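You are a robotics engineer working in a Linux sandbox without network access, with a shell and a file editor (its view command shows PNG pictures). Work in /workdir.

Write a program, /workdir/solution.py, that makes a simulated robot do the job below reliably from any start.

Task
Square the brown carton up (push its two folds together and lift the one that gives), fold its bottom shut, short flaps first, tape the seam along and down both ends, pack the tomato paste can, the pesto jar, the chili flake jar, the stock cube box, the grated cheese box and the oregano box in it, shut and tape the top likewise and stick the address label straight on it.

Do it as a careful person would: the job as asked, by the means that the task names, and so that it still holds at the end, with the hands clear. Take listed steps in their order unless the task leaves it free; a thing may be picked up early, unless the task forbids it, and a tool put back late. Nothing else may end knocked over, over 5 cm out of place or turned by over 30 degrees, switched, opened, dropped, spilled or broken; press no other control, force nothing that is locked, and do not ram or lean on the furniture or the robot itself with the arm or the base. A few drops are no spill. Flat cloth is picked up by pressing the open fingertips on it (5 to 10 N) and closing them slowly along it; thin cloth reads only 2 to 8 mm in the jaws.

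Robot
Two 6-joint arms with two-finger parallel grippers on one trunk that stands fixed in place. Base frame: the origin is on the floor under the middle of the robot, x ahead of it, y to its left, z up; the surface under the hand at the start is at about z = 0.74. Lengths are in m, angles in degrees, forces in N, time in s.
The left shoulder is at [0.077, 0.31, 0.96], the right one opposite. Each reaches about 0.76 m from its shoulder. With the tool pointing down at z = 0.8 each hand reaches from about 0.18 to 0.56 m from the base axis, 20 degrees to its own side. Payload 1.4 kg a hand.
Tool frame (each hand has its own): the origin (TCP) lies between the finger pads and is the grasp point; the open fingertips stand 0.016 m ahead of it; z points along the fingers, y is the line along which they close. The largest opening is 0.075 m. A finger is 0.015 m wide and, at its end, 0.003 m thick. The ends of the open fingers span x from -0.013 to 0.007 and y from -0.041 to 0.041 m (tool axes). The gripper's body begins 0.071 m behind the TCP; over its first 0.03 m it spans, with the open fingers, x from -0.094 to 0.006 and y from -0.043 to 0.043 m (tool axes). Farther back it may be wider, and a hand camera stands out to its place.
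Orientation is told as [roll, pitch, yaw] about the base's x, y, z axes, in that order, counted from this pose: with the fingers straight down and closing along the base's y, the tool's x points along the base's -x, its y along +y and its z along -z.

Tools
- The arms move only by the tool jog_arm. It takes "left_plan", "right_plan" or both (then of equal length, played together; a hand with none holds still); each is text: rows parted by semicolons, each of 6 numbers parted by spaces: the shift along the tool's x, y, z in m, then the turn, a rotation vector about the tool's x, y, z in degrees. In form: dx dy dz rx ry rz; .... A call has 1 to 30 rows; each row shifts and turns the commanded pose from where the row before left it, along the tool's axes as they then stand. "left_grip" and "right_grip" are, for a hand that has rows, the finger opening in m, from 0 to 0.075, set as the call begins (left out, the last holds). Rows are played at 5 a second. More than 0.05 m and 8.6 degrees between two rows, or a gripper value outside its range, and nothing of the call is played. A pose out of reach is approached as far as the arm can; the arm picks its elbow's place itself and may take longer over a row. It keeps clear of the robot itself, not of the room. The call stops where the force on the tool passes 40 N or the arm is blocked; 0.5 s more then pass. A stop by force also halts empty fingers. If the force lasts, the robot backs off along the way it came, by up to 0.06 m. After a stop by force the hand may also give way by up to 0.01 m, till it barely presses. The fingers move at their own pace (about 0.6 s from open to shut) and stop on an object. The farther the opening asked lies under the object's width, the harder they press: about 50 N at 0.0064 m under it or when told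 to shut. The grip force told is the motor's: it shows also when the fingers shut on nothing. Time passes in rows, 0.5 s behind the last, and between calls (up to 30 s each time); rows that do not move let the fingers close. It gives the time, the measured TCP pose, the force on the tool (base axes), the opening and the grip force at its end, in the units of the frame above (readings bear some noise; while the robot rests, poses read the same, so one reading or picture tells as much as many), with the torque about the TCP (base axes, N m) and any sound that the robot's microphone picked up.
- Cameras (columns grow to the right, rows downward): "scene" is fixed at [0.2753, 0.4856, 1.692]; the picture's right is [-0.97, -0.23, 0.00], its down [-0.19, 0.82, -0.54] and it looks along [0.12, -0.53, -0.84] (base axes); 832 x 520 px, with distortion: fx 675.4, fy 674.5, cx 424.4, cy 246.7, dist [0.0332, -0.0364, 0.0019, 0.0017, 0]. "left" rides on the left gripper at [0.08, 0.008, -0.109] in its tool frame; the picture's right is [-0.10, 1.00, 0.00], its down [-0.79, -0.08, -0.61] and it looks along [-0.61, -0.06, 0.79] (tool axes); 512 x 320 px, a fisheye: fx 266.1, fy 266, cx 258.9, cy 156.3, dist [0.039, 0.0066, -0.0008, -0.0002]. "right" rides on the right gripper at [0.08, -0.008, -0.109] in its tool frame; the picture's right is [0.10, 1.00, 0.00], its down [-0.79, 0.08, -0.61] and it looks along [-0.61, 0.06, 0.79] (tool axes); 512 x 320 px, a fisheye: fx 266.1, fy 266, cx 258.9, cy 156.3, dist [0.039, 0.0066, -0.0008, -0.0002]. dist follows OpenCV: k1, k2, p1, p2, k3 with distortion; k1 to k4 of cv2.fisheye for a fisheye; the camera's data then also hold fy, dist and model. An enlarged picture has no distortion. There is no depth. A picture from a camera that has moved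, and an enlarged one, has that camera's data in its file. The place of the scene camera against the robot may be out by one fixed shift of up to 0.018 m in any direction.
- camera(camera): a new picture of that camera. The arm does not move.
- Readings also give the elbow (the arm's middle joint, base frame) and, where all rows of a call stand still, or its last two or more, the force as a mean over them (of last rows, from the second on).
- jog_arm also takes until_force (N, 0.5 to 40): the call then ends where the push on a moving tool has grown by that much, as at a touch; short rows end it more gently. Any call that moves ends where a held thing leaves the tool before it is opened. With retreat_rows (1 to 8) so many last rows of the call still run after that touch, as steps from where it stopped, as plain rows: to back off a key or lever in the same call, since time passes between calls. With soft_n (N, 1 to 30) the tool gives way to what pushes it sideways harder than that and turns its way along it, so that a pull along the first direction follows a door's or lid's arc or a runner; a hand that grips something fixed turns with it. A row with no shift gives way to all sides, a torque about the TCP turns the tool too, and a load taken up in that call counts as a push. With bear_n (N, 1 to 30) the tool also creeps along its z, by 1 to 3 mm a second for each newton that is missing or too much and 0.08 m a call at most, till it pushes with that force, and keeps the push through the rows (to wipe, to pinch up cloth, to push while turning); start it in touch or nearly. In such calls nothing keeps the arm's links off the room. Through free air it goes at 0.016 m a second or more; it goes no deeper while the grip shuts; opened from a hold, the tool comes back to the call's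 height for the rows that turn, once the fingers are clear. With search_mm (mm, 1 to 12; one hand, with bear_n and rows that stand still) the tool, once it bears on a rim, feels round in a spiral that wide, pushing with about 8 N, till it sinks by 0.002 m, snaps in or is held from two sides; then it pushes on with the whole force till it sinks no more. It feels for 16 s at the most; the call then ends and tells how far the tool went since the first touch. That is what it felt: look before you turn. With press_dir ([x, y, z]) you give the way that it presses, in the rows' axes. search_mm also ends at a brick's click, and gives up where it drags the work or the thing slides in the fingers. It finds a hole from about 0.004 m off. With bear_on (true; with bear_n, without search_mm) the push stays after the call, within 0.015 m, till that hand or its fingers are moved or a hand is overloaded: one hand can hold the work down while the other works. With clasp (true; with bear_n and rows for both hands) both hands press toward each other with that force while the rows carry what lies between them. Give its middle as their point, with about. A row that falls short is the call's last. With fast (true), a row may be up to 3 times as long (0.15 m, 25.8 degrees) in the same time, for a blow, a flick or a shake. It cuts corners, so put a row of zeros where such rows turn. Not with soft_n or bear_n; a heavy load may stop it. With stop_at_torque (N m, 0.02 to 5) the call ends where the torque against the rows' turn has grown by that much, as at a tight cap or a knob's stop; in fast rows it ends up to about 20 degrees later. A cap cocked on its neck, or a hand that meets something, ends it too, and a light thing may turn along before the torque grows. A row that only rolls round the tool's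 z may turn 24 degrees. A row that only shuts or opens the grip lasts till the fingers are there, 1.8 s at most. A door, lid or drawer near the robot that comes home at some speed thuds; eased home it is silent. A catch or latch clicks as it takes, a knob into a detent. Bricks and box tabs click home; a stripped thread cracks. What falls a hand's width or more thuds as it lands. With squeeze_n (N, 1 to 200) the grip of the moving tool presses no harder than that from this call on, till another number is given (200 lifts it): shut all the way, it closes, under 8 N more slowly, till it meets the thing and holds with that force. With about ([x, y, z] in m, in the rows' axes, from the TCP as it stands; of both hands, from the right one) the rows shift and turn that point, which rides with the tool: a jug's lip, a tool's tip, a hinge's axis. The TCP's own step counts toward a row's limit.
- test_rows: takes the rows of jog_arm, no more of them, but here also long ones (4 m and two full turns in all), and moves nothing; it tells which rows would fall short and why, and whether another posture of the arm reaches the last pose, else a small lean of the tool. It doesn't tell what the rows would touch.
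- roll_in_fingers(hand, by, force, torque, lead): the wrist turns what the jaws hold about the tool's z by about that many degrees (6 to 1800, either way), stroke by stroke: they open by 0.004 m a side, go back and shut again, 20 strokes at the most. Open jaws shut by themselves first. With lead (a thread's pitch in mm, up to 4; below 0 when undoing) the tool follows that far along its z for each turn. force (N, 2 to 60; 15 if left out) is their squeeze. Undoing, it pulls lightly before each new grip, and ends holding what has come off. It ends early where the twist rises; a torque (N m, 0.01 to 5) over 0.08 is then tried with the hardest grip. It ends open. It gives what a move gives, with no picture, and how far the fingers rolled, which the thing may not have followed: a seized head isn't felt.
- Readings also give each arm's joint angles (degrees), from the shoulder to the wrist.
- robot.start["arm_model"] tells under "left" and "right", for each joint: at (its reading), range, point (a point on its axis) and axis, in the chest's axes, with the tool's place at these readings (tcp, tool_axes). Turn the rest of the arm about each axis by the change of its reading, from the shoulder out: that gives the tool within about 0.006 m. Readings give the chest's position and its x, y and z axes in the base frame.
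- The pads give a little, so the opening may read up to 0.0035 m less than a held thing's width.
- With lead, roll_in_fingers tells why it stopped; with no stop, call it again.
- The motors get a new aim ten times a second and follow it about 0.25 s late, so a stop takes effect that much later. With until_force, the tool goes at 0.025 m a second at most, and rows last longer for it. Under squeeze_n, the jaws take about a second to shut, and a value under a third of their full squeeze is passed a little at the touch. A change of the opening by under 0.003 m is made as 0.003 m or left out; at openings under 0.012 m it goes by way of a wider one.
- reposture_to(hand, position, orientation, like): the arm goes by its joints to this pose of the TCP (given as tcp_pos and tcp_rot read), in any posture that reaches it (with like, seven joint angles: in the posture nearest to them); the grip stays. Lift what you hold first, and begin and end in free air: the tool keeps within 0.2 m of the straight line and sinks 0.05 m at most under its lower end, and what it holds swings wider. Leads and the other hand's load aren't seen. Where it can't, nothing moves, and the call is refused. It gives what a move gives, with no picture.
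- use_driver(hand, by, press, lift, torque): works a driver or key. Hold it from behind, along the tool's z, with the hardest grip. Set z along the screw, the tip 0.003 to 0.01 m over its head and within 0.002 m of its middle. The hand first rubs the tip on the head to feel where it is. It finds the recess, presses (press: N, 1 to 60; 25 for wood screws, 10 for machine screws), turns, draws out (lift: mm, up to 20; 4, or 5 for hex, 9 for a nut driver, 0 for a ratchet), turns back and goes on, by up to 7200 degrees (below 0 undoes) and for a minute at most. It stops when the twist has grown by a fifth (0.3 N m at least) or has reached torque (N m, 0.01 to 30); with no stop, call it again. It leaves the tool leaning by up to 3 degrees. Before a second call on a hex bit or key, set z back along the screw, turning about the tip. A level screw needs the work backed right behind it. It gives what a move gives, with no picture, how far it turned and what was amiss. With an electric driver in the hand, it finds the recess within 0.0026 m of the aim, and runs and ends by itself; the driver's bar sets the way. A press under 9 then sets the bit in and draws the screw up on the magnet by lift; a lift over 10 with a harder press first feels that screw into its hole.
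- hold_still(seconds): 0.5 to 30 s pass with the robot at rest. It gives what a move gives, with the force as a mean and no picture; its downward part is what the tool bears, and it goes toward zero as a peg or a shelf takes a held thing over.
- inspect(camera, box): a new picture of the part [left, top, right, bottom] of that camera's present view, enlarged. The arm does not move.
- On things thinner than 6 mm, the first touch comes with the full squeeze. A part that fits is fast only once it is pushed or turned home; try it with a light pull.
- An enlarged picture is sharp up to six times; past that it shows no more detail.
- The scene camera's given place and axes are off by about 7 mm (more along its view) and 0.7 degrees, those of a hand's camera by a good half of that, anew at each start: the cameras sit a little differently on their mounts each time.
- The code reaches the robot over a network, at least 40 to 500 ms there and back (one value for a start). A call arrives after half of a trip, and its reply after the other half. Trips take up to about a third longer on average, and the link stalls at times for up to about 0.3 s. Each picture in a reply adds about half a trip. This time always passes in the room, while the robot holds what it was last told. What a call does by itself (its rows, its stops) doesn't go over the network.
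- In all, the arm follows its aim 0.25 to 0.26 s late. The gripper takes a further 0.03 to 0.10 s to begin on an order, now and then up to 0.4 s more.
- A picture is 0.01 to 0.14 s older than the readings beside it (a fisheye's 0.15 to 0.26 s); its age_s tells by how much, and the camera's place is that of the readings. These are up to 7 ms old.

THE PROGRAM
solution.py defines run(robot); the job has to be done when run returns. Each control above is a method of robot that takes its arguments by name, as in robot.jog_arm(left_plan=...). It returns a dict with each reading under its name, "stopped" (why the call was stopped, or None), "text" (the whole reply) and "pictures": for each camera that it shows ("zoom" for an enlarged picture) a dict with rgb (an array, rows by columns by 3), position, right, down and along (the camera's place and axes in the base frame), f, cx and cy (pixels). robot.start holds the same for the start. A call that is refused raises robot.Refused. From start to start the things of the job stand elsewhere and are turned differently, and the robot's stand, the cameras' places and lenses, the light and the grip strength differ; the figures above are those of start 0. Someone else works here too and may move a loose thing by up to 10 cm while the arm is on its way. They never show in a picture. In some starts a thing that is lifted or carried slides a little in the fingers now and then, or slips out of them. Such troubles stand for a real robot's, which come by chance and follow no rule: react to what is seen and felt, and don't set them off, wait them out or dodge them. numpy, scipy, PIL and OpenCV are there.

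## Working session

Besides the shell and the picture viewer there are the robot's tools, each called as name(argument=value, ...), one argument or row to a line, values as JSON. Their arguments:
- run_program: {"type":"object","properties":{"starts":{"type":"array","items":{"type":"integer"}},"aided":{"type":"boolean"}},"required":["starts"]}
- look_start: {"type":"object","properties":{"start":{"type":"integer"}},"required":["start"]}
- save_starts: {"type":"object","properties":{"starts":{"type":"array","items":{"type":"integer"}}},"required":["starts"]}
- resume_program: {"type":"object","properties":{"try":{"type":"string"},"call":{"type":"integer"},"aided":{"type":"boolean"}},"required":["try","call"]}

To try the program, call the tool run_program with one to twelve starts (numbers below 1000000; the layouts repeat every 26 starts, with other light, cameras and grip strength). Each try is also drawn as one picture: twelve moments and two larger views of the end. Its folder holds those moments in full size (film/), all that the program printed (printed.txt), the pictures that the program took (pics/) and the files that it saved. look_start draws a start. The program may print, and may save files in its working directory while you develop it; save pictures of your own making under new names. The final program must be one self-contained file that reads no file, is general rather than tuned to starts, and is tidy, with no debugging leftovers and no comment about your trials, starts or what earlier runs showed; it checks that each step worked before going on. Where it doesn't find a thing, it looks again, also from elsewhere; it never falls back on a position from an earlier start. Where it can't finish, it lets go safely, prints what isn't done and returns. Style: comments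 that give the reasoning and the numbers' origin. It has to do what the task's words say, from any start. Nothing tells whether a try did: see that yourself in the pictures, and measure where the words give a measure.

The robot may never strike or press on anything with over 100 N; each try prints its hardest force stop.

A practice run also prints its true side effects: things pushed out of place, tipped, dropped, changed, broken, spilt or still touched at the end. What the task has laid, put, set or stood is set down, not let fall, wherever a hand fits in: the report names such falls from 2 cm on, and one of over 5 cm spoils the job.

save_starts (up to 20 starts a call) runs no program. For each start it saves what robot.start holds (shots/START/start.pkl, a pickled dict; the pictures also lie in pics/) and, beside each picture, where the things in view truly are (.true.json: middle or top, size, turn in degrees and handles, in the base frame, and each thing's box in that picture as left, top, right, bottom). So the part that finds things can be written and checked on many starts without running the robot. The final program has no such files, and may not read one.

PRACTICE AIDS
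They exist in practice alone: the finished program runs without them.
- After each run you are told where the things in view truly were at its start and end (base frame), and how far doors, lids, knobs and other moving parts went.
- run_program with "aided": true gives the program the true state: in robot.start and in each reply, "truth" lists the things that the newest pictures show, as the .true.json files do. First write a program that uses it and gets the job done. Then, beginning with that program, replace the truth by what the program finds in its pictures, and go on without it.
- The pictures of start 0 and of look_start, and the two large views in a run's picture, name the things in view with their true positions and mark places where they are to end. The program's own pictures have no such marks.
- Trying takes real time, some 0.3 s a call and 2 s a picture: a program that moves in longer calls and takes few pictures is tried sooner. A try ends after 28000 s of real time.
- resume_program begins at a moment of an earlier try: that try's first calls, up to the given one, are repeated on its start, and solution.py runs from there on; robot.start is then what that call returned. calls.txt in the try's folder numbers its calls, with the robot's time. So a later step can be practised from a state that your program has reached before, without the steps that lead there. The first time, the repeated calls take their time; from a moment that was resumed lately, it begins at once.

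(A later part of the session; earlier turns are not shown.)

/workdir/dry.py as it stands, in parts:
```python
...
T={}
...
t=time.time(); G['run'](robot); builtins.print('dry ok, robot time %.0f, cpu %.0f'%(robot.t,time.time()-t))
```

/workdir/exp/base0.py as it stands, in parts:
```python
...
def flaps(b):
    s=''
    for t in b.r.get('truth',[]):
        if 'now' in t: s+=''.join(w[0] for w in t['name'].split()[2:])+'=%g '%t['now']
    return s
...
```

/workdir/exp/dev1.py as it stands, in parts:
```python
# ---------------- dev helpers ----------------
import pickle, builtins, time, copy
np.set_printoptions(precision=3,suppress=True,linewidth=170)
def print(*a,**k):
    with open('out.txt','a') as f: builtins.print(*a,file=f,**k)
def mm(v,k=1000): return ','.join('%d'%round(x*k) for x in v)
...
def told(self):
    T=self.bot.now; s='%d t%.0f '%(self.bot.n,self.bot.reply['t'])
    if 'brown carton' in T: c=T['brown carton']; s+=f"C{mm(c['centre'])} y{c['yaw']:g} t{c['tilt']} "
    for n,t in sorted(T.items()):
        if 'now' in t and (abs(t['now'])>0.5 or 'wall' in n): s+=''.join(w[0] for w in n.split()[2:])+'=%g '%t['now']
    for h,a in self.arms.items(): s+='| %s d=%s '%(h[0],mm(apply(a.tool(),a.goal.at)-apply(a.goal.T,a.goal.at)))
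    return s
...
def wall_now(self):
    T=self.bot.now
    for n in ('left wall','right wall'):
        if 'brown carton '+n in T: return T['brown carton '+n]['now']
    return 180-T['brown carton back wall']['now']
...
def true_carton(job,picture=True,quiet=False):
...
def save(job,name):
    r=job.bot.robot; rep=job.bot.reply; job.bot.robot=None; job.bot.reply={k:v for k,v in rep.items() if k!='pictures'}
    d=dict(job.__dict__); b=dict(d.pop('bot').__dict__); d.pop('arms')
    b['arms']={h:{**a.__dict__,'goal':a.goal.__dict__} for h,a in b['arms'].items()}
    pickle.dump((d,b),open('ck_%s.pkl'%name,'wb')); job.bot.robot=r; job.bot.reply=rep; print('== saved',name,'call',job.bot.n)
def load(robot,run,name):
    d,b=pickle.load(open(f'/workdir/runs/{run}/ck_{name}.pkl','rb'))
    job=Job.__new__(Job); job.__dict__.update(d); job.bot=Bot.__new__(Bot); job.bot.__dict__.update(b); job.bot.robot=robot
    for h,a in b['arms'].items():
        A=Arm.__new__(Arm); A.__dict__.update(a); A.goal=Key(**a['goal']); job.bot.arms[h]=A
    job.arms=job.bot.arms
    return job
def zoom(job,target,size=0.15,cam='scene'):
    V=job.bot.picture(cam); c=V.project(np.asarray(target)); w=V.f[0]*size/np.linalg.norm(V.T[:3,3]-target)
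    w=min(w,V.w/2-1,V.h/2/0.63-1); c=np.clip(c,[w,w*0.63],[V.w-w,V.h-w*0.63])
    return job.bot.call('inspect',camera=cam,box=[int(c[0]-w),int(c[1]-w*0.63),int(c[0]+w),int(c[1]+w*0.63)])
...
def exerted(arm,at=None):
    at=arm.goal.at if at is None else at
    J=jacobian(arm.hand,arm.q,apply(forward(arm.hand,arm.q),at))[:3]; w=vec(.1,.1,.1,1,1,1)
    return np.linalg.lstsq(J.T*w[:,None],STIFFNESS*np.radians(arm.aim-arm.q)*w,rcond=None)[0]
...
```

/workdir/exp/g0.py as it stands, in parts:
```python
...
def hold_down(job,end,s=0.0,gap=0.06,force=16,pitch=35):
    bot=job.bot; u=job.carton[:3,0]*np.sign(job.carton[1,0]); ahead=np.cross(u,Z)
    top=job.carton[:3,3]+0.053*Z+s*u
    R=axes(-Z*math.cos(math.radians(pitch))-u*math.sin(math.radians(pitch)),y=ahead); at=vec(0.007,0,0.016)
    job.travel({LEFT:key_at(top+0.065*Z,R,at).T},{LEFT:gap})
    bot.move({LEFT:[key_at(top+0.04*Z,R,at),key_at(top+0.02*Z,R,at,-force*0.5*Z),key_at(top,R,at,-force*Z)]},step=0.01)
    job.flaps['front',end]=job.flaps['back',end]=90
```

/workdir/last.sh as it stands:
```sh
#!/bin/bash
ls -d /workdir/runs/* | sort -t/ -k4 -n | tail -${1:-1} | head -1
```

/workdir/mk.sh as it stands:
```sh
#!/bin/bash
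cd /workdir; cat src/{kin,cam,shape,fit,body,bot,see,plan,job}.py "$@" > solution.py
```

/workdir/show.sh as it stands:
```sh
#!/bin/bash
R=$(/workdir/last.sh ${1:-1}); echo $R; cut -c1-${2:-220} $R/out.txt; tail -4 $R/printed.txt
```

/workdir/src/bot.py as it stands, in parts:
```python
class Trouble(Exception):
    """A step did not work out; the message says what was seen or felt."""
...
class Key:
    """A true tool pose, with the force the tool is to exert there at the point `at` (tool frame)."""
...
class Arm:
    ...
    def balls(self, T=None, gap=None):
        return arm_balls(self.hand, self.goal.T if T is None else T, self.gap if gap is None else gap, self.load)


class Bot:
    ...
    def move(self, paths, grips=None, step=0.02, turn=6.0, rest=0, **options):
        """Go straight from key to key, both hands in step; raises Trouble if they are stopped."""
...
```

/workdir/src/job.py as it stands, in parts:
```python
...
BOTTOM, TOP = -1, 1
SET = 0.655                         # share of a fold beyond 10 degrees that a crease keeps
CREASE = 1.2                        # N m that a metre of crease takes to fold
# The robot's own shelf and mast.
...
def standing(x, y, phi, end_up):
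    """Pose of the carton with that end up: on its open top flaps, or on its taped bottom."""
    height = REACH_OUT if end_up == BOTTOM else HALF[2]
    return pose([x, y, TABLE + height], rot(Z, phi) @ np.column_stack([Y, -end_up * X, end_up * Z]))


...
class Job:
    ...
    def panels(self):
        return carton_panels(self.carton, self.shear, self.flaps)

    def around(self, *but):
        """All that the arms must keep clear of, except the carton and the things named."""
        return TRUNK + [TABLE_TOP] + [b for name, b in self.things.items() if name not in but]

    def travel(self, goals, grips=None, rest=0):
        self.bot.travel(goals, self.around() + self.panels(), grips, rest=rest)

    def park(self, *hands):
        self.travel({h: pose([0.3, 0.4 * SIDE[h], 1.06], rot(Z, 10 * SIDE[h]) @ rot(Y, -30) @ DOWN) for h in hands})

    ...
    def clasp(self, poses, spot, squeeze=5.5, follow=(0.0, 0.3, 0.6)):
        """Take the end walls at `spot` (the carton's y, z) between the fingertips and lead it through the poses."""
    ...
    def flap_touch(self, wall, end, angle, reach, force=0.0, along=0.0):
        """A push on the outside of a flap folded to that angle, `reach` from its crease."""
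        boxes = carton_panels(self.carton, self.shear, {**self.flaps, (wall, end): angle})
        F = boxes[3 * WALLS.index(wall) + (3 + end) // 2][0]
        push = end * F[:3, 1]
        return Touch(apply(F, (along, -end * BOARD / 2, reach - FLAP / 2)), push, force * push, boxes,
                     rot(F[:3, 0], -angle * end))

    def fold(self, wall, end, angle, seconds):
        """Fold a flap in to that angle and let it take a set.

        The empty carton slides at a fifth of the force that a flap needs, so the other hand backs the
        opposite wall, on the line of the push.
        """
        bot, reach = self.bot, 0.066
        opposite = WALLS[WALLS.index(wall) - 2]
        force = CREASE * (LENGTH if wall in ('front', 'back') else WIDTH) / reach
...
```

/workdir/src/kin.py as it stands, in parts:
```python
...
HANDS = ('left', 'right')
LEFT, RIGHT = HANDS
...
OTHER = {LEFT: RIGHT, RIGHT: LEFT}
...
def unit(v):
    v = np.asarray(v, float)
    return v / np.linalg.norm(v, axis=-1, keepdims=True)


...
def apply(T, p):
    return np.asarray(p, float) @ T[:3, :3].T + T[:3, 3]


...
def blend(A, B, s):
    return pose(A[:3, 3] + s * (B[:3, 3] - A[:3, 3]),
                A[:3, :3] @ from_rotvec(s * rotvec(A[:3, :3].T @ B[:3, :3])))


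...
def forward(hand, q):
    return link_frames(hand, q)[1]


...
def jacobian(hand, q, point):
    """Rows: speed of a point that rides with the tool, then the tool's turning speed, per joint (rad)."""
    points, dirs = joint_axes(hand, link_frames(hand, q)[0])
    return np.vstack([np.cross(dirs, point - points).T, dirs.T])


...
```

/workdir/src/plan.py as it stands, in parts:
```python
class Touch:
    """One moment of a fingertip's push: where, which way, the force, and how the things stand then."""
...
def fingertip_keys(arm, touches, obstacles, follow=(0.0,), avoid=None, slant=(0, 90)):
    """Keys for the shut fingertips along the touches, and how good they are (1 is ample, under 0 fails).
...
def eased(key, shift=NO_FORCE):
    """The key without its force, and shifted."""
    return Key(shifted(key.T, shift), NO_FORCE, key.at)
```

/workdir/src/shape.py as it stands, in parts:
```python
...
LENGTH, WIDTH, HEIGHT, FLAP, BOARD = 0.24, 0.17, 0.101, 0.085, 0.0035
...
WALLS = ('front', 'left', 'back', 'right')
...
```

resume_program(
  try="runs/049_start7",
  call=98,
  aided=true,
)

```text
start 7: the program ran to its end; ended at 269 s after 21 calls; force stops 0; side effects: parcel left bottom is still touched; picture: runs/052_start7/film.png
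truly, at the start (base frame, m): brown carton middle [0.451, -0.115, 0.742], turned -85.0 degrees; tomato paste can middle [0.545, 0.136, 0.78], turned 83.0 degrees; brown carton inside top [0.407, -0.119, 0.828], turned -85.0 degrees; pesto jar middle [0.447, 0.14, 0.782], turned 88.0 degrees; chili flake jar middle [0.349, 0.143, 0.784], turned 93.0 degrees; stock cube box middle [0.548, 0.236, 0.764], turned 87.0 degrees; grated cheese box middle [0.45, 0.24, 0.778], turned 92.0 degrees; oregano box middle [0.352, 0.243, 0.774], turned 86.0 degrees; address label middle [0.608, -0.493, 0.815], turned -89.0 degrees; brown carton front bottom flap middle [0.357, -0.123, 0.742], turned to 0.0 degrees (shut 90.0, open 0.0); brown carton left bottom flap middle [0.358, -0.088, 0.749], turned to 0.0 degrees (shut 90.0, open 0.0); brown carton back bottom flap middle [0.373, -0.293, 0.752], turned to 0.0 degrees (shut 90.0, open 0.0); brown carton left wall middle [0.448, -0.08, 0.749], turned to 2.0 degrees (shut 90.0, open 0.0); brown carton back wall middle [0.467, -0.284, 0.752], turned to 178.0 degrees (shut 90.0, open 0.0); brown carton left top flap middle [0.537, -0.072, 0.749], turned to 0.0 degrees (shut 90.0, open 0.0); brown carton front top flap middle [0.544, -0.106, 0.742], turned to 0.0 degrees (shut 90.0, open 0.0)
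truly, at the end (base frame, m): brown carton middle [0.359, -0.168, 0.876], turned -63.0 degrees; tomato paste can middle [0.545, 0.137, 0.78], turned 83.0 degrees; pesto jar middle [0.446, 0.142, 0.782], turned 88.0 degrees; chili flake jar middle [0.349, 0.143, 0.784], turned 93.0 degrees; stock cube box middle [0.548, 0.236, 0.764], turned 87.0 degrees; grated cheese box middle [0.45, 0.24, 0.778], turned 92.0 degrees; oregano box middle [0.352, 0.243, 0.774], turned 86.0 degrees; address label middle [0.608, -0.493, 0.815], turned -89.0 degrees; brown carton left bottom flap middle [0.399, -0.057, 0.904], turned to 116.3 degrees (shut 90.0, open 0.0); brown carton left wall middle [0.383, -0.022, 0.876], turned to 87.9 degrees (shut 90.0, open 0.0); brown carton back wall middle [0.517, -0.094, 0.876], turned to 92.1 degrees (shut 90.0, open 0.0); brown carton back bottom flap middle [0.512, -0.097, 0.97], turned to 6.9 degrees (shut 90.0, open 0.0); brown carton front bottom flap middle [0.36, -0.167, 0.97], turned to 1.3 degrees (shut 90.0, open 0.0); brown carton left top flap middle [0.383, -0.022, 0.786], turned to -0.2 degrees (shut 90.0, open 0.0); brown carton right bottom flap middle [0.475, -0.2, 0.924], turned to 88.2 degrees (shut 90.0, open 0.0); brown carton front top flap middle [0.363, -0.166, 0.783], turned to 5.5 degrees (shut 90.0, open 0.0)
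truly, parts that move: brown carton front bottom flap turns from 90 (shut) to 0 (open) degrees: 0 at the start, -1.4 to 6.6 on the way, 1.3 at the end; brown carton left bottom flap turns from 90 (shut) to 0 (open) degrees: 0 at the start, 0 to 116.3 on the way, 116.3 at the end; brown carton back bottom flap turns from 90 (shut) to 0 (open) degrees: 0 at the start, -1.4 to 21.5 on the way, 6.9 at the end; brown carton left wall turns from 90 (shut) to 0 (open) degrees: 2 at the start, 2 to 87.9 on the way, 87.9 at the end; brown carton back wall turns from 90 (shut) to 0 (open) degrees: 178 at the start, 92.1 to 178 on the way, 92.1 at the end; brown carton left top flap turns from 90 (shut) to 0 (open) degrees: 0 at the start, -0.2 to 0 on the way, -0.2 at the end; brown carton front top flap turns from 90 (shut) to 0 (open) degrees: 0 at the start, -0.5 to 17.4 on the way, 5.5 at the end; brown carton right bottom flap turns from 90 (shut) to 0 (open) degrees: 88.7 at the start, 88.2 to 88.7 on the way, 88.2 at the end
```

```bash
cd /workdir; ./show.sh | grep -v "^  q"; ls $(./last.sh)/pics
```

```text
/workdir/runs/052_start7
right merit 1.8302083014411572 0.8787944904746041 [ 0.824  0.263 -0.501] [ 0.539  0.105 -0.836] [-0.161 -0.967 -0.198]
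100 t235 C359,-144,909 y-60 t102 bbf=-1.4 bw=92.3 fbf=6.6 lbf=88.7 lw=87.7 rbf=88.7 | l d=-1,2,1 | r d=2,0,-1 
101 t236 C375,-137,912 y-60 t104 bbf=-1.4 btf=7 bw=92.3 fbf=2 ftf=0.9 lbf=88.7 rbf=88.6 | l d=14,6,-4 | r d=-13,-7,-19 
102 t237 C380,-133,910 y-61 t104 bbf=-1.4 btf=8.9 bw=92.3 fbf=1.5 ftf=0.9 lbf=88.7 rbf=88.5 | l d=22,5,-6 | r d=-31,-16,-29 
103 t239 C384,-137,884 y-59 t93 bbf=-1.4 btf=6 bw=92.3 fbf=5.1 ftf=0.9 lbf=88.6 rbf=88.4 | l d=20,6,-3 | r d=-37,-25,-28 
left merit 0.6961948825967521 1.5036554132593807 [-0.142 -0.983 -0.116] [ 0.163 -0.813 -0.559] [ 0.735  0.256 -0.628]
107 t248 C365,-141,876 y-60 t87 bbf=11.7 bw=92.3 fbf=1.3 lbf=88.6 lw=87.7 rbf=88.3 | l d=1,2,1 | r d=3,1,0 
108 t249 C355,-147,875 y-60 t82 bbf=12.1 bw=92.3 fbf=1.3 lbf=88.6 lw=87.7 rbf=88.3 | l d=15,4,-2 | r d=-9,-5,-15 
109 t251 C348,-151,873 y-61 t85 bbf=11 bw=92.3 fbf=1.3 ftf=11.2 lbf=88.6 lw=87.7 rbf=88.3 | l d=33,8,2 | r d=-15,-8,-23 
110 t252 C346,-152,872 y-62 t89 bbf=21.4 bw=92.3 fbf=1.3 ftf=17.4 lbf=88.6 lw=87.7 rbf=88.3 | l d=42,9,14 | r d=-16,-8,-23 
true carton 438,-102,876 phi 28.3 moved 1,-5,0 [ 0.1 -0.1 -0.7] res 0.0009 114 t262 C362,-143,876 y-62 t90 fbf=1.3 ftf=5.5 rbf=88.3 rw=87.8 | l d=0,0,2 | r d=-1,0,-3 
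== saved long call 114
true carton 437,-128,876 phi 27.0 moved -1,-26,0 [-0.2 -0.1 -1.3] res 0.0010 117 t268 C359,-168,876 y-63 t90 bbf=6.9 bw=92.1 fbf=1.3 ftf=5.5 lbf=116.3 lw=87.9 rbf=88.2 | l d=-24,30,-29 | r d=-1,-1,-3 
== saved held call 119
132_scene.json
132_scene.png
150_scene.json
150_scene.png
153_scene.json
153_scene.png
154_scene.json
154_scene.png
155_zoom.json
155_zoom.png
```

```bash
cd /workdir; python3 - <<'EOF'
s=open('src/job.py').read()
i=s.index('    def fold(self')
s=s[:i]+'''    def fold(self, walls, end, angle):
        """Fold two opposite flaps in to that angle, one after the other.

        The empty carton slides and tips at a fraction of the force that a flap needs.  So while one hand
        folds, the other backs the opposite flap on the line of the push, at half the height: there that
        flap barely gives, and the two pushes lie too near each other to tip the carton.
        """
        bot, reach = self.bot, 0.066
        if self.flap_touch(walls[0], end, 0, 0).push[1] > 0:
            walls = walls[::-1]
        walls = dict(zip(HANDS, walls))
        middle = np.mean([self.flap_touch(w, end, 0, 0).point for w in walls.values()], 0)
        span = LENGTH if 'front' in walls.values() else WIDTH

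        def touch(hand, a, reach, force):
            crease = self.flap_touch(walls[hand], end, 0, 0)
            along = (middle - crease.point) @ (self.flap_touch(walls[hand], end, 0, 0, 0, 1.0).point - crease.point)
            return self.flap_touch(walls[hand], end, a, reach, force, along)

        angles = np.linspace(0, angle, 13)
        forces = CREASE * span * (angles - SET * np.maximum(angles - 10, 0)) / reach
        first, second = RIGHT, LEFT
        touches = [touch(first, a, reach, f) for a, f in zip(angles, forces)]
        props = [touch(second, 0, 0.034, max(0.0, f * math.cos(math.radians(a)))) for a, f in zip(angles, forces)]
        keys, merit = fingertip_keys(self.arms[first], touches, self.around(), (0, 0.3, 0.6), slant=(-20, 50))
        backs, merit2 = fingertip_keys(self.arms[second], props, self.around(), slant=(-20, 50),
                                       avoid=np.vstack([self.arms[first].balls(k.T, 0.0) for k in keys[::6]]))
        print('merit', merit, merit2, keys[0].T[:3, 2], keys[-1].T[:3, 2], backs[0].T[:3, 2])
        self.travel({first: eased(keys[0], -0.016 * touches[0].push).T, second: eased(backs[0], -0.016 * props[0].push).T},
                    {h: 0.0 for h in HANDS})
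        for i in range(0, 13, self.chunk):
            bot.move({first: keys[i:i + self.chunk], second: backs[i:i + self.chunk]})
            print(angles[i:i + self.chunk][-1], self.told(), pushing(self.arms[first]), pushing(self.arms[second]))
        self.flaps[walls[first], end] = angle
        pin = Key(keys[-1].T, 14 * touches[-1].push, keys[-1].at)
        bot.move({first: [pin], second: [eased(backs[0], -0.016 * props[0].push)]})
        touches = [touch(second, a, reach, f) for a, f in zip(angles, forces)]
        keys2, merit = fingertip_keys(self.arms[second], touches, self.around(), (0, 0.3, 0.6), slant=(-20, 50), avoid=self.arms[first].balls())
        print('merit', merit, keys2[0].T[:3, 2], keys2[-1].T[:3, 2])
        self.travel({second: eased(keys2[0], -0.016 * touches[0].push).T})
        for i in range(0, 13, self.chunk):
            bot.move({second: keys2[i:i + self.chunk]})
            print(angles[i:i + self.chunk][-1], self.told(), pushing(self.arms[first]), pushing(self.arms[second]))
        rest = SET * (angle - 10)
        self.flaps.update({(w, end): rest for w in walls.values()})
        back = [i for i, a in enumerate(angles) if a > rest - 12][::-1]
        bot.move({h: [Key(k[i].T, k[i].force * max(0, (angles[i] - rest) / (angle - rest)), k[i].at) for i in back]
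                  + [eased(k[back[-1]], -0.016 * unit(k[back[-1]].force))] for h, k in ((first, keys), (second, keys2))})
'''
s=s.replace("CREASE = 1.2                        # N m that a metre of crease takes to fold","CREASE = 0.06                       # N m with which a metre of crease springs back, per degree")
open('src/job.py','w').write(s)
EOF
cat >> exp/dev1.py <<'EOF'
def pushing(arm):
    k=arm.goal; J=jacobian(arm.hand,arm.q,apply(forward(arm.hand,arm.q),k.at))[:3]
    return 'ff %.1f F=%s'%(np.linalg.norm(k.force),mm(exerted(arm),1))
EOF
cat > exp/f3.py <<'EOF'
def run(robot):
    job=load(robot,'049_start7','short'); bot=job.bot; job.chunk=2
    job.flaps['left',-1]=job.flaps['right',-1]=88.7
    job.fold(('front','back'),BOTTOM,90)
    job.park(LEFT,RIGHT); true_carton(job); save(job,'long')
    hold_down(job,BOTTOM); true_carton(job); zoom(job,job.carton[:3,3]+0.05*Z,0.2)
    save(job,'held')
EOF
./mk.sh exp/dev1.py exp/g0.py exp/f3.py; python3 dry.py 7 2>&1 | tail -3; grep merit tmp/dry/out.txt
```

```text
dry ok, robot time 30, cpu 3
merit 1.7510673264715197 0.8744851109796183 [ 0.908  0.124 -0.401] [ 0.316 -0.204 -0.927] [-0.158 -0.976 -0.153]
merit 0.34228433105979017 [-0.151 -0.986  0.071] [ 0.018 -0.892 -0.452]
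```

resume_program(
  try="runs/049_start7",
  call=98,
  aided=true,
)

```text
start 7: the program ran to its end; ended at 268 s after 25 calls; force stops 0; side effects: parcel front bottom is still touched; picture: runs/053_start7/film.png
truly, at the start (base frame, m): brown carton middle [0.451, -0.115, 0.742], turned -85.0 degrees; tomato paste can middle [0.545, 0.136, 0.78], turned 83.0 degrees; brown carton inside top [0.407, -0.119, 0.828], turned -85.0 degrees; pesto jar middle [0.447, 0.14, 0.782], turned 88.0 degrees; chili flake jar middle [0.349, 0.143, 0.784], turned 93.0 degrees; stock cube box middle [0.548, 0.236, 0.764], turned 87.0 degrees; grated cheese box middle [0.45, 0.24, 0.778], turned 92.0 degrees; oregano box middle [0.352, 0.243, 0.774], turned 86.0 degrees; address label middle [0.608, -0.493, 0.815], turned -89.0 degrees; brown carton front bottom flap middle [0.357, -0.123, 0.742], turned to 0.0 degrees (shut 90.0, open 0.0); brown carton left bottom flap middle [0.358, -0.088, 0.749], turned to 0.0 degrees (shut 90.0, open 0.0); brown carton back bottom flap middle [0.373, -0.293, 0.752], turned to 0.0 degrees (shut 90.0, open 0.0); brown carton left wall middle [0.448, -0.08, 0.749], turned to 2.0 degrees (shut 90.0, open 0.0); brown carton back wall middle [0.467, -0.284, 0.752], turned to 178.0 degrees (shut 90.0, open 0.0); brown carton left top flap middle [0.537, -0.072, 0.749], turned to 0.0 degrees (shut 90.0, open 0.0); brown carton front top flap middle [0.544, -0.106, 0.742], turned to 0.0 degrees (shut 90.0, open 0.0)
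truly, at the end (base frame, m): brown carton middle [0.31, -0.169, 0.875], turned -60.0 degrees; tomato paste can middle [0.545, 0.137, 0.78], turned 83.0 degrees; brown carton inside top [0.385, -0.126, 0.92], turned -60.0 degrees; pesto jar middle [0.446, 0.142, 0.782], turned 88.0 degrees; chili flake jar middle [0.349, 0.143, 0.784], turned 93.0 degrees; stock cube box middle [0.548, 0.236, 0.764], turned 87.0 degrees; grated cheese box middle [0.45, 0.24, 0.778], turned 92.0 degrees; oregano box middle [0.352, 0.243, 0.774], turned 86.0 degrees; address label middle [0.608, -0.493, 0.815], turned -89.0 degrees; brown carton front bottom flap middle [0.347, -0.148, 0.926], turned to 90.3 degrees (shut 90.0, open 0.0); brown carton left bottom flap middle [0.346, -0.061, 0.922], turned to 90.2 degrees (shut 90.0, open 0.0); brown carton back bottom flap middle [0.462, -0.089, 0.97], turned to 1.4 degrees (shut 90.0, open 0.0); brown carton right bottom flap middle [0.427, -0.196, 0.922], turned to 90.2 degrees (shut 90.0, open 0.0); brown carton back wall middle [0.464, -0.088, 0.876], turned to 92.2 degrees (shut 90.0, open 0.0); brown carton left wall middle [0.327, -0.023, 0.876], turned to 87.8 degrees (shut 90.0, open 0.0); brown carton right wall middle [0.447, -0.234, 0.876], turned to 87.8 degrees (shut 90.0, open 0.0)
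truly, parts that move: brown carton front bottom flap turns from 90 (shut) to 0 (open) degrees: 0 at the start, -1.4 to 90.3 on the way, 90.3 at the end; brown carton left bottom flap turns from 90 (shut) to 0 (open) degrees: 0 at the start, 0 to 90.2 on the way, 90.2 at the end; brown carton back bottom flap turns from 90 (shut) to 0 (open) degrees: 0 at the start, -1.4 to 12.9 on the way, 1.4 at the end; brown carton left wall turns from 90 (shut) to 0 (open) degrees: 2 at the start, 2 to 87.8 on the way, 87.8 at the end; brown carton back wall turns from 90 (shut) to 0 (open) degrees: 178 at the start, 92.2 to 178 on the way, 92.2 at the end; brown carton left top flap turns from 90 (shut) to 0 (open) degrees: 0 at the start, 0 to 0 on the way, 0 at the end; brown carton front top flap turns from 90 (shut) to 0 (open) degrees: 0 at the start, 0 to 6.3 on the way, 6.3 at the end; brown carton right bottom flap turns from 90 (shut) to 0 (open) degrees: 88.7 at the start, 88.7 to 90.2 on the way, 90.2 at the end
```

```bash
cd /workdir; ./show.sh | grep -v "^  q" | sed 's/ bw=[0-9.]*//; s/ [lr]w=[0-9.]*//g'; ls $(./last.sh)/pics
```

```text
/workdir/runs/053_start7
merit 1.7510673264715197 0.8744851109796183 [ 0.908  0.124 -0.401] [ 0.316 -0.204 -0.927] [-0.158 -0.976 -0.153]
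7.5 100 t235 C361,-139,877 y-61 t90 bbf=1.5 btf=0.8 fbf=4.9 lbf=88.7 rbf=88.7 | l d=-1,1,1 | r d=0,-1,-4  ff 1.6 F=-8,-3,7 ff 1.6 F=-1,-2,0
22.5 101 t236 C369,-140,876 y-60 t90 bbf=5.1 btf=1 fbf=11.2 lbf=88.7 rbf=88.7 | l d=1,1,4 | r d=-4,-5,-10  ff 3.1 F=-3,0,6 ff 2.9 F=-3,-4,-2
37.5 102 t237 C371,-138,876 y-60 t90 bbf=7.3 fbf=22.5 lbf=88.7 rbf=88.7 | l d=3,2,3 | r d=-7,-8,-10  ff 4.3 F=0,2,3 ff 3.4 F=-4,-5,-2
52.5 103 t238 C371,-138,876 y-60 t90 bbf=7.3 fbf=41.8 lbf=88.7 rbf=88.7 | l d=3,2,3 | r d=-6,-6,-7  ff 5.4 F=2,2,-1 ff 3.3 F=-4,-5,-2
67.5 104 t239 C371,-138,876 y-60 t90 bbf=6.3 fbf=62 lbf=89.1 rbf=88.7 | l d=4,2,3 | r d=-5,-5,-4  ff 6.5 F=2,2,-3 ff 2.5 F=-3,-6,-1
82.5 105 t240 C369,-139,876 y-60 t90 bbf=4.3 fbf=83.9 lbf=89.6 rbf=89.2 | l d=4,2,1 | r d=-6,-5,-4  ff 7.6 F=0,1,-3 ff 1.0 F=-2,-4,-1
90.0 106 t241 C369,-139,876 y-60 t90 bbf=3.4 fbf=90.3 lbf=90 rbf=90.1 | l d=5,2,2 | r d=-6,-5,-1  ff 8.2 F=0,1,-8 ff 0.0 F=-1,-4,0
merit 0.34228433105979017 [-0.151 -0.986  0.071] [ 0.018 -0.892 -0.452]
7.5 109 t247 C366,-141,876 y-60 t90 bbf=8.2 fbf=90.3 lbf=90 rbf=90.1 | l d=1,2,2 | r d=-9,-7,-1  ff 14.0 F=1,1,-15 ff 1.6 F=-3,-4,-2
22.5 110 t248 C356,-147,875 y-60 t90 bbf=11.7 fbf=90.3 lbf=90 rbf=90.1 | l d=4,2,0 | r d=-19,-14,-2  ff 14.0 F=2,2,-15 ff 3.1 F=-4,-5,-1
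37.5 111 t249 C346,-153,872 y-60 t89 bbf=12.6 fbf=90.3 lbf=90 rbf=90.1 | l d=6,3,-3 | r d=-31,-20,-4  ff 14.0 F=3,2,-12 ff 4.3 F=-5,-7,-1
52.5 112 t250 C342,-155,872 y-60 t87 bbf=12.9 fbf=90.3 lbf=90 rbf=90.1 | l d=18,4,-7 | r d=-36,-23,-3  ff 14.0 F=3,3,-13 ff 5.4 F=-7,-9,-4
67.5 113 t252 C341,-156,872 y-60 t86 bbf=6.9 fbf=90.3 lbf=90 rbf=90.1 | l d=29,8,-9 | r d=-38,-25,-3  ff 14.0 F=4,3,-14 ff 6.5 F=-8,-11,-7
82.5 114 t253 C339,-157,872 y-60 t89 bbf=2 fbf=90.3 lbf=90 rbf=90.1 | l d=37,12,-10 | r d=-38,-24,-4  ff 14.0 F=3,3,-11 ff 7.6 F=-7,-10,-8
90.0 115 t254 C339,-157,872 y-60 t89 bbf=5.8 fbf=90.3 lbf=90 rbf=90.1 | l d=38,11,-1 | r d=-38,-24,-4  ff 14.0 F=3,3,-11 ff 8.2 F=-5,-12,-12
true carton 392,-125,876 phi 29.7 moved -44,-28,0 [-0.  -0.1  0.7] res 0.0008 118 t260 C317,-168,876 y-60 t90 bbf=1.4 fbf=53 ftf=6.3 rbf=89 | l d=1,1,1 | r d=0,0,-3 
== saved long call 118
true carton 385,-126,876 phi 29.8 moved -7,-1,0 [ 0.2 -0.4  0.1] res 0.0007 121 t267 C310,-169,875 y-60 t90 bbf=1.4 fbf=90.3 lbf=90.2 rbf=90.2 | l d=-16,7,0 | r d=0,0,-3 
== saved held call 123
132_scene.json
132_scene.png
154_scene.json
154_scene.png
157_scene.json
157_scene.png
158_scene.json
158_scene.png
159_zoom.json
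159_zoom.png
```

```bash
cd /workdir
python3 - <<'EOF'
s=open('src/job.py').read()
i=s.index('    def fold(self')
s=s[:i]+'''    def fold(self, wall, end, angle):
        """Fold a flap in to that angle and let it spring back.

        The empty carton slides and tips at a fraction of the force that a flap needs.  So the other hand
        backs the opposite flap on the line of the push, at half the reach: there that flap barely gives,
        and the two pushes lie too near each other to tip the carton.
        """
        bot, reach = self.bot, 0.066
        opposite = WALLS[WALLS.index(wall) - 2]
        start, facing = (self.flaps.get((w, end), 0.0) for w in (wall, opposite))
        angles = np.linspace(start, angle, 13)
        moments = CREASE * (LENGTH if wall in ('front', 'back') else WIDTH) * np.interp(angles - start, (0, 10, 50), (0, 0.65, 1))
        touches = [self.flap_touch(wall, end, a, reach, m / reach) for a, m in zip(angles, moments)]
        prop = self.flap_touch(opposite, end, *((facing + 5, 0.034) if facing < 65 else (0, -0.012)))
        along, across = unit(np.cross(Z, prop.push)), unit(prop.push * [1, 1, 0])
        point = prop.point + along * ((touches[0].point - prop.point) @ along)
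        props = [Touch(point, prop.push, prop.push * max(0.0, -t.force @ across) / (prop.push @ across), self.panels()) for t in touches]
        hand = LEFT if prop.push[1] > 0 else RIGHT
        other = OTHER[hand]
        keys, merit = fingertip_keys(self.arms[hand], touches, self.around(), (0, 0.3, 0.6), slant=(-20, 50))
        backs, merit2 = fingertip_keys(self.arms[other], props, self.around(), slant=(-20, 50),
                                       avoid=np.vstack([self.arms[hand].balls(k.T, 0.0) for k in keys[::6]]))
        print(hand, 'merit', merit, merit2, keys[0].T[:3, 2], keys[-1].T[:3, 2], backs[0].T[:3, 2])
        if min(merit, merit2) < 0:
            raise Trouble('the hands cannot reach the %s flap' % wall)
        clear = eased(backs[0], -0.02 * prop.push)
        self.travel({hand: eased(keys[0], -0.016 * touches[0].push).T, other: clear.T}, {h: 0.0 for h in HANDS})
        for i in range(0, 13, self.chunk):
            bot.move({hand: keys[i:i + self.chunk], other: backs[i:i + self.chunk]})
            print(angles[i:i + self.chunk][-1], self.told())
        self.flaps[wall, end] = rest = SET * (angle - 10)
        back = [i for i, a in enumerate(angles) if a > rest - 12][::-1]
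        bot.move({hand: [eased(keys[i]) for i in back] + [eased(keys[back[-1]], -0.016 * touches[back[-1]].push)],
                  other: [backs[0]] * len(back) + [clear]})
'''
s=s.replace("CREASE = 0.06                       # N m with which a metre of crease springs back, per degree","CREASE = 1.6                        # N m that a metre of crease takes to fold")
open('src/job.py','w').write(s)
EOF
cat > exp/f3.py <<'EOF'
def run(robot):
    job=load(robot,'047_start7','up'); bot=job.bot; job.chunk=3
    job.fold('left',BOTTOM,147); job.fold('right',BOTTOM,147)
    job.park(LEFT,RIGHT); true_carton(job); job.flaps['left',-1]=job.flaps['right',-1]
    T=job.carton
    job.clasp([blend(T,standing(0.43,-0.10,30,BOTTOM),s) for s in np.linspace(0,1,9)],(0,0.02))
    job.park(LEFT,RIGHT); true_carton(job); job.flaps['left',-1]=job.flaps['right',-1]
    save(job,'short')
    job.fold('front',BOTTOM,90); job.fold('back',BOTTOM,90)
    job.park(LEFT,RIGHT); true_carton(job); save(job,'long')
    hold_down(job,BOTTOM); true_carton(job); zoom(job,job.carton[:3,3]+0.05*Z,0.2)
    save(job,'held')
EOF
sed -i 's/    return s$/    return re.sub(r" [blr]w=[0-9.]*","",s) if getattr(self,"shear",0)>60 else s/; s/^import pickle, builtins, time, copy/import pickle, builtins, time, copy, re/' exp/dev1.py
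./mk.sh exp/dev1.py exp/g0.py exp/f3.py; python3 dry.py 7 2>&1 | tail -3; grep merit tmp/dry/out.txt
```

```text
dry ok, robot time 73, cpu 11
left merit 0.161456572668552 2.0 [ 0.291 -0.759 -0.583] [ 0.344 -0.15  -0.927] [ 0.222  0.806 -0.549]
right merit 0.5079337583335419 2.0 [ 0.423  0.898 -0.123] [ 0.335 -0.123 -0.934] [ 0.203 -0.932 -0.3  ]
left merit 1.5870966951626968 [ 0.598 -0.556 -0.578] [ 0.739 -0.348 -0.577] [ 0.007 -0.003  0.016]
right merit 1.8646291593822977 [ 0.011  0.631 -0.776] [ 0.011  0.631 -0.776] [ 0.007 -0.003  0.016]
right merit 1.7514358643652892 1.0100597307722219 [ 0.565  0.728 -0.388] [-0.009  0.397 -0.918] [-0.172 -0.955 -0.24 ]
left merit 0.7444186242962314 2.0 [-0.13  -0.981 -0.143] [ 0.186 -0.799 -0.572] [ 0.783  0.053 -0.62 ]
```

resume_program(
  try="runs/047_start7",
  call=61,
  aided=true,
)

```text
start 7: the program crashed; ended at 221 s after 43 calls; force stops 0; side effects: none; picture: runs/054_start7/film.png
truly, at the start (base frame, m): brown carton middle [0.451, -0.115, 0.742], turned -85.0 degrees; tomato paste can middle [0.545, 0.136, 0.78], turned 83.0 degrees; brown carton inside top [0.407, -0.119, 0.828], turned -85.0 degrees; pesto jar middle [0.447, 0.14, 0.782], turned 88.0 degrees; chili flake jar middle [0.349, 0.143, 0.784], turned 93.0 degrees; stock cube box middle [0.548, 0.236, 0.764], turned 87.0 degrees; grated cheese box middle [0.45, 0.24, 0.778], turned 92.0 degrees; oregano box middle [0.352, 0.243, 0.774], turned 86.0 degrees; address label middle [0.608, -0.493, 0.815], turned -89.0 degrees; brown carton front bottom flap middle [0.357, -0.123, 0.742], turned to 0.0 degrees (shut 90.0, open 0.0); brown carton left bottom flap middle [0.358, -0.088, 0.749], turned to 0.0 degrees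 (shut 90.0, open 0.0); brown carton back bottom flap middle [0.373, -0.293, 0.752], turned to 0.0 degrees (shut 90.0, open 0.0); brown carton left wall middle [0.448, -0.08, 0.749], turned to 2.0 degrees (shut 90.0, open 0.0); brown carton back wall middle [0.467, -0.284, 0.752], turned to 178.0 degrees (shut 90.0, open 0.0); brown carton left top flap middle [0.537, -0.072, 0.749], turned to 0.0 degrees (shut 90.0, open 0.0); brown carton front top flap middle [0.544, -0.106, 0.742], turned to 0.0 degrees (shut 90.0, open 0.0)
truly, at the end (base frame, m): brown carton middle [0.422, -0.11, 0.876], turned -33.0 degrees; tomato paste can middle [0.545, 0.137, 0.78], turned 83.0 degrees; brown carton inside top [0.469, -0.037, 0.921], turned -33.0 degrees; pesto jar middle [0.446, 0.142, 0.782], turned 88.0 degrees; chili flake jar middle [0.349, 0.143, 0.784], turned 93.0 degrees; stock cube box middle [0.548, 0.236, 0.764], turned 87.0 degrees; grated cheese box middle [0.45, 0.24, 0.778], turned 92.0 degrees; oregano box middle [0.352, 0.243, 0.774], turned 86.0 degrees; address label middle [0.608, -0.493, 0.815], turned -89.0 degrees; brown carton front bottom flap middle [0.422, -0.11, 0.97], turned to -0.3 degrees (shut 90.0, open 0.0); red tape gun middle [0.402, -0.629, 0.778], turned 90.0 degrees; packing board middle [0.403, -0.628, 0.744], turned -90.0 degrees; brown carton right bottom flap middle [0.606, -0.154, 0.966], turned to -0.4 degrees (shut 90.0, open 0.0); brown carton left bottom flap middle [0.404, -0.02, 0.966], turned to 1.5 degrees (shut 90.0, open 0.0); goods board middle [0.448, 0.19, 0.744], turned 88.0 degrees; brown carton front top flap middle [0.422, -0.11, 0.783], turned to 0.9 degrees (shut 90.0, open 0.0)
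truly, parts that move: brown carton front bottom flap turns from 90 (shut) to 0 (open) degrees: 0 at the start, -8.4 to 3.4 on the way, -0.3 at the end; brown carton left bottom flap turns from 90 (shut) to 0 (open) degrees: 0 at the start, -1.9 to 13.9 on the way, 1.5 at the end; brown carton back bottom flap turns from 90 (shut) to 0 (open) degrees: 0 at the start, -0.2 to 1.7 on the way, 1.3 at the end; brown carton left wall turns from 90 (shut) to 0 (open) degrees: 2 at the start, 2 to 84.5 on the way, 34.6 at the end; brown carton back wall turns from 90 (shut) to 0 (open) degrees: 178 at the start, 95.5 to 178 on the way, 145.4 at the end; brown carton left top flap turns from 90 (shut) to 0 (open) degrees: 0 at the start, 0 to 0.2 on the way, 0.2 at the end; brown carton front top flap turns from 90 (shut) to 0 (open) degrees: 0 at the start, -1.1 to 0.9 on the way, 0.9 at the end; brown carton right bottom flap turns from 90 (shut) to 0 (open) degrees: -0 at the start, -0.4 to 4.6 on the way, -0.4 at the end
Traceback (most recent call last):
  File "solution.py", line 1357, in run
    job.park(LEFT,RIGHT); true_carton(job); save(job,'long')
                          ~~~~~~~~~~~^^^^^
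  File "solution.py", line 1253, in true_carton
    T=job.bot.now; job.shear=wall_now(job); names=[]
                             ~~~~~~~~^^^^^
  File "solution.py", line 1243, in wall_now
    return 180-T['brown carton back wall']['now']
               ~^^^^^^^^^^^^^^^^^^^^^^^^^^
KeyError: 'brown carton back wall'
```

```bash
cd /workdir; ./show.sh | grep -v "^  q\|merit"; ls $(./last.sh)/pics | grep png
```

```text
/workdir/runs/054_start7
24.5 63 t135 C349,-101,876 y-84 t90 fbf=-1.6 lbf=9.2 rbf=4.6 | l d=0,0,1 | r d=-1,0,-1 
61.25 64 t137 C363,-127,876 y-67 t90 fbf=-0.9 lbf=2.3 rbf=1.3 | l d=-4,2,-2 | r d=-2,0,-2 
98.0 65 t138 C365,-149,876 y-61 t90 fbf=-1.4 lbf=4.3 rbf=1.3 | l d=-3,10,-4 | r d=0,-1,-3 
134.75 66 t139 C370,-154,876 y-59 t90 fbf=-6.3 lbf=10.7 rbf=1.3 | l d=5,-3,19 | r d=0,-1,-2 
147.0 67 t140 C375,-155,876 y-59 t90 fbf=-8.4 lbf=13.9 rbf=1.3 | l d=12,-12,25 | r d=0,-1,-2 
24.5 70 t150 C409,-168,880 y-60 t91 fbf=0.9 lbf=2.5 rbf=1.2 | l d=-2,0,2 | r d=-5,2,-3 
61.25 71 t152 C420,-163,892 y-60 t96 fbf=0.9 ftf=-1.1 lbf=2.5 rbf=1.2 | l d=0,0,3 | r d=-8,0,-7 
98.0 72 t154 C438,-142,908 y-61 t104 fbf=1.1 ftf=-1.1 lbf=1.9 rbf=1.2 | l d=0,1,2 | r d=-8,-6,-6 
134.75 73 t156 C459,-133,913 y-61 t108 fbf=1.2 ftf=-1.1 lbf=1.9 rtf=-2.2 | l d=0,1,1 | r d=-5,-8,0 
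147.0 74 t157 C465,-130,921 y-63 t111 fbf=1.1 ftf=-1.1 lbf=1.9 rtf=-1.2 | l d=0,1,1 | r d=-8,-12,-1 
true carton 494,-155,876 phi 26.8 moved 67,-52,0 [-0.1 -0.  26.3] res 0.0006 77 t164 C416,-194,876 y-63 t90 fbf=1.4 ftf=-0.6 lbf=1.9 rbf=1.2 | l d=2,1,0 | r d=1,-1,-2 
felt {'left': np.float64(-0.005794399798284157), 'right': np.float64(-0.0057707643688133395)}
83 t176 C418,-156,876 y-42 t90 fbf=1.2 lbf=1.9 rbf=1.1 rtf=-1.2 | l d=3,-12,17 | r d=-8,5,2 
84 t177 C406,-131,876 y-43 t90 fbf=1.2 lbf=1.9 rbf=1.1 rtf=-1.2 | l d=4,-12,18 | r d=-9,6,4 
85 t178 C393,-116,876 y-44 t90 fbf=1.2 lbf=1.9 rbf=1.1 rtf=-1.2 | l d=5,-12,19 | r d=-9,5,3 
true carton 454,-54,876 phi 45.6 moved 24,46,1 [-0.   0.  15.6] res 0.0007 88 t183 C393,-116,876 y-44 t90 fbf=1.2 ftf=-0.6 rbf=1.1 | l d=1,1,0 | r d=1,0,-2 
== saved short call 88
15.999999999999998 90 t193 C404,-103,877 y-40 t90 bbf=1.3 fbf=1.1 lbf=1.2 rbf=1 | l d=-1,1,1 | r d=1,0,0 
38.2 91 t194 C408,-77,876 y-38 t90 bbf=1.3 fbf=3.4 lbf=-1 rbf=0.6 | l d=-2,1,0 | r d=2,-3,-5 
60.4 92 t196 C409,-57,877 y-38 t90 bbf=1.3 fbf=2.5 lbf=-0.7 | l d=-2,1,1 | r d=-2,-7,-10 
82.6 93 t197 C413,-34,876 y-38 t90 bbf=1.3 fbf=2.7 lbf=-1.2 | l d=0,1,0 | r d=-6,-8,-8 
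90.0 94 t198 C418,-21,876 y-38 t90 bbf=1.3 fbf=3.3 lbf=-1.9 | l d=1,1,1 | r d=-5,-6,-5 
14.833333333333334 97 t207 C406,-112,876 y-38 t88 bbf=1.7 fbf=1.5 | l d=-8,-1,0 | r d=-15,-3,-28 
37.38333333333333 98 t208 C406,-112,876 y-38 t87 bbf=1.7 fbf=1.5 | l d=-12,1,-8 | r d=-16,-4,-31 
59.93333333333333 99 t210 C407,-111,876 y-38 t88 bbf=1.6 fbf=1.5 | l d=-13,8,-19 | r d=-12,-4,-24 
82.48333333333333 100 t211 C406,-114,876 y-32 t89 bbf=1.2 fbf=-1.3 lbf=2.3 | l d=-11,12,-19 | r d=-3,-3,-11 
90.0 101 t212 C406,-118,877 y-30 t90 bbf=1.5 fbf=-0.8 lbf=1.9 | l d=-11,17,-24 | r d=0,-3,-4 
  File "solution.py", line 1243, in wall_now
    return 180-T['brown carton back wall']['now']
               ~^^^^^^^^^^^^^^^^^^^^^^^^^^
KeyError: 'brown carton back wall'
084_scene.png
103_scene.png
116_scene.png
135_scene.png
```

```bash
cd /workdir; python3 - <<'EOF'
s=open('exp/dev1.py').read()
s=s.replace("    return 180-T['brown carton back wall']['now']","    return 180-T['brown carton back wall']['now'] if 'brown carton back wall' in T else self.shear")
s=s.replace('''re.sub(r" [blr]w=[0-9.]*","",s) if getattr(self,"shear",0)>60 else s''','''re.sub(r" [blr]w=[0-9.]*","",s)+' sh%.0f'%wall_now(self)''')
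open('exp/dev1.py','w').write(s)
EOF
cat > exp/f3.py <<'EOF'
def run(robot):
    job=load(robot,'049_start7','short'); bot=job.bot; job.chunk=3
    job.flaps['left',-1]=job.flaps['right',-1]=88.7
    job.fold('front',BOTTOM,90); job.park(LEFT,RIGHT); true_carton(job); job.fold('back',BOTTOM,90)
    job.park(LEFT,RIGHT); true_carton(job); save(job,'long')
    hold_down(job,BOTTOM); true_carton(job); zoom(job,job.carton[:3,3]+0.05*Z,0.2)
    save(job,'held')
EOF
./mk.sh exp/dev1.py exp/g0.py exp/f3.py; python3 dry.py 7 2>&1 | tail -3; grep merit tmp/dry/out.txt
```

```text
dry ok, robot time 34, cpu 3
right merit 1.8302083014411572 0.856362097191057 [ 0.824  0.263 -0.501] [ 0.539  0.105 -0.836] [-0.151 -0.979 -0.14 ]
left merit 0.7011113449226762 2.0 [-0.129 -0.982 -0.135] [ 0.185 -0.807 -0.56 ] [ 0.783  0.053 -0.62 ]
```

resume_program(
  try="runs/049_start7",
  call=98,
  aided=true,
)

```text
start 7: the program crashed; ended at 265 s after 18 calls; force stops 0; side effects: none; picture: runs/055_start7/film.png
truly, at the start (base frame, m): brown carton middle [0.451, -0.115, 0.742], turned -85.0 degrees; tomato paste can middle [0.545, 0.136, 0.78], turned 83.0 degrees; brown carton inside top [0.407, -0.119, 0.828], turned -85.0 degrees; pesto jar middle [0.447, 0.14, 0.782], turned 88.0 degrees; chili flake jar middle [0.349, 0.143, 0.784], turned 93.0 degrees; stock cube box middle [0.548, 0.236, 0.764], turned 87.0 degrees; grated cheese box middle [0.45, 0.24, 0.778], turned 92.0 degrees; oregano box middle [0.352, 0.243, 0.774], turned 86.0 degrees; address label middle [0.608, -0.493, 0.815], turned -89.0 degrees; brown carton front bottom flap middle [0.357, -0.123, 0.742], turned to 0.0 degrees (shut 90.0, open 0.0); brown carton left bottom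 flap middle [0.358, -0.088, 0.749], turned to 0.0 degrees (shut 90.0, open 0.0); brown carton back bottom flap middle [0.373, -0.293, 0.752], turned to 0.0 degrees (shut 90.0, open 0.0); brown carton left wall middle [0.448, -0.08, 0.749], turned to 2.0 degrees (shut 90.0, open 0.0); brown carton back wall middle [0.467, -0.284, 0.752], turned to 178.0 degrees (shut 90.0, open 0.0); brown carton left top flap middle [0.537, -0.072, 0.749], turned to 0.0 degrees (shut 90.0, open 0.0); brown carton front top flap middle [0.544, -0.106, 0.742], turned to 0.0 degrees (shut 90.0, open 0.0)
truly, at the end (base frame, m): brown carton middle [0.383, -0.136, 0.876], turned -60.0 degrees; tomato paste can middle [0.545, 0.137, 0.78], turned 83.0 degrees; brown carton inside top [0.458, -0.092, 0.921], turned -60.0 degrees; pesto jar middle [0.446, 0.142, 0.782], turned 88.0 degrees; chili flake jar middle [0.349, 0.143, 0.784], turned 93.0 degrees; stock cube box middle [0.548, 0.236, 0.764], turned 87.0 degrees; grated cheese box middle [0.45, 0.24, 0.778], turned 92.0 degrees; oregano box middle [0.352, 0.243, 0.774], turned 86.0 degrees; address label middle [0.608, -0.493, 0.815], turned -89.0 degrees; brown carton front bottom flap middle [0.386, -0.134, 0.97], turned to 5.0 degrees (shut 90.0, open 0.0); brown carton right bottom flap middle [0.501, -0.163, 0.924], turned to 88.8 degrees (shut 90.0, open 0.0); brown carton right wall middle [0.521, -0.201, 0.876], turned to 87.7 degrees (shut 90.0, open 0.0); red tape gun middle [0.402, -0.629, 0.778], turned 90.0 degrees; brown carton front top flap middle [0.383, -0.136, 0.783], turned to 0.2 degrees (shut 90.0, open 0.0); packing board middle [0.403, -0.628, 0.744], turned -90.0 degrees; brown carton right top flap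 middle [0.521, -0.201, 0.787], turned to -0.0 degrees (shut 90.0, open 0.0)
truly, parts that move: brown carton front bottom flap turns from 90 (shut) to 0 (open) degrees: 0 at the start, -1.4 to 16.2 on the way, 5 at the end; brown carton left bottom flap turns from 90 (shut) to 0 (open) degrees: 0 at the start, 0 to 90.1 on the way, 88.8 at the end; brown carton back bottom flap turns from 90 (shut) to 0 (open) degrees: 0 at the start, -1.4 to 90.3 on the way, 46 at the end; brown carton left wall turns from 90 (shut) to 0 (open) degrees: 2 at the start, 2 to 87.7 on the way, 87.7 at the end; brown carton back wall turns from 90 (shut) to 0 (open) degrees: 178 at the start, 92.3 to 178 on the way, 92.3 at the end; brown carton left top flap turns from 90 (shut) to 0 (open) degrees: 0 at the start, 0 to 0 on the way, 0 at the end; brown carton front top flap turns from 90 (shut) to 0 (open) degrees: 0 at the start, -3.4 to 0.8 on the way, 0.2 at the end; brown carton right bottom flap turns from 90 (shut) to 0 (open) degrees: 88.7 at the start, 88.3 to 90 on the way, 88.8 at the end
Traceback (most recent call last):
  File "solution.py", line 1353, in run
    hold_down(job,BOTTOM); true_carton(job); zoom(job,job.carton[:3,3]+0.05*Z,0.2)
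    ~~~~~~~~~^^^^^^^^^^^^
  File "solution.py", line 1345, in hold_down
    job.travel({LEFT:key_at(top+0.065*Z,R,at).T},{LEFT:gap})
    ~~~~~~~~~~^^^^^^^^^^^^^^^^^^^^^^^^^^^^^^^^^^^^^^^^^^^^^^
  File "solution.py", line 988, in travel
    self.bot.travel(goals, self.around() + self.panels(), grips, rest=rest)
    ~~~~~~~~~~~~~~~^^^^^^^^^^^^^^^^^^^^^^^^^^^^^^^^^^^^^^^^^^^^^^^^^^^^^^^^
  File "solution.py", line 662, in travel
    raise Trouble('no free way for the %s hand to %s' % (hand, np.round(goals[hand][:3, 3], 2)))
<run_path>.Trouble: no free way for the left hand to [ 0.46 -0.09  1.01]
```

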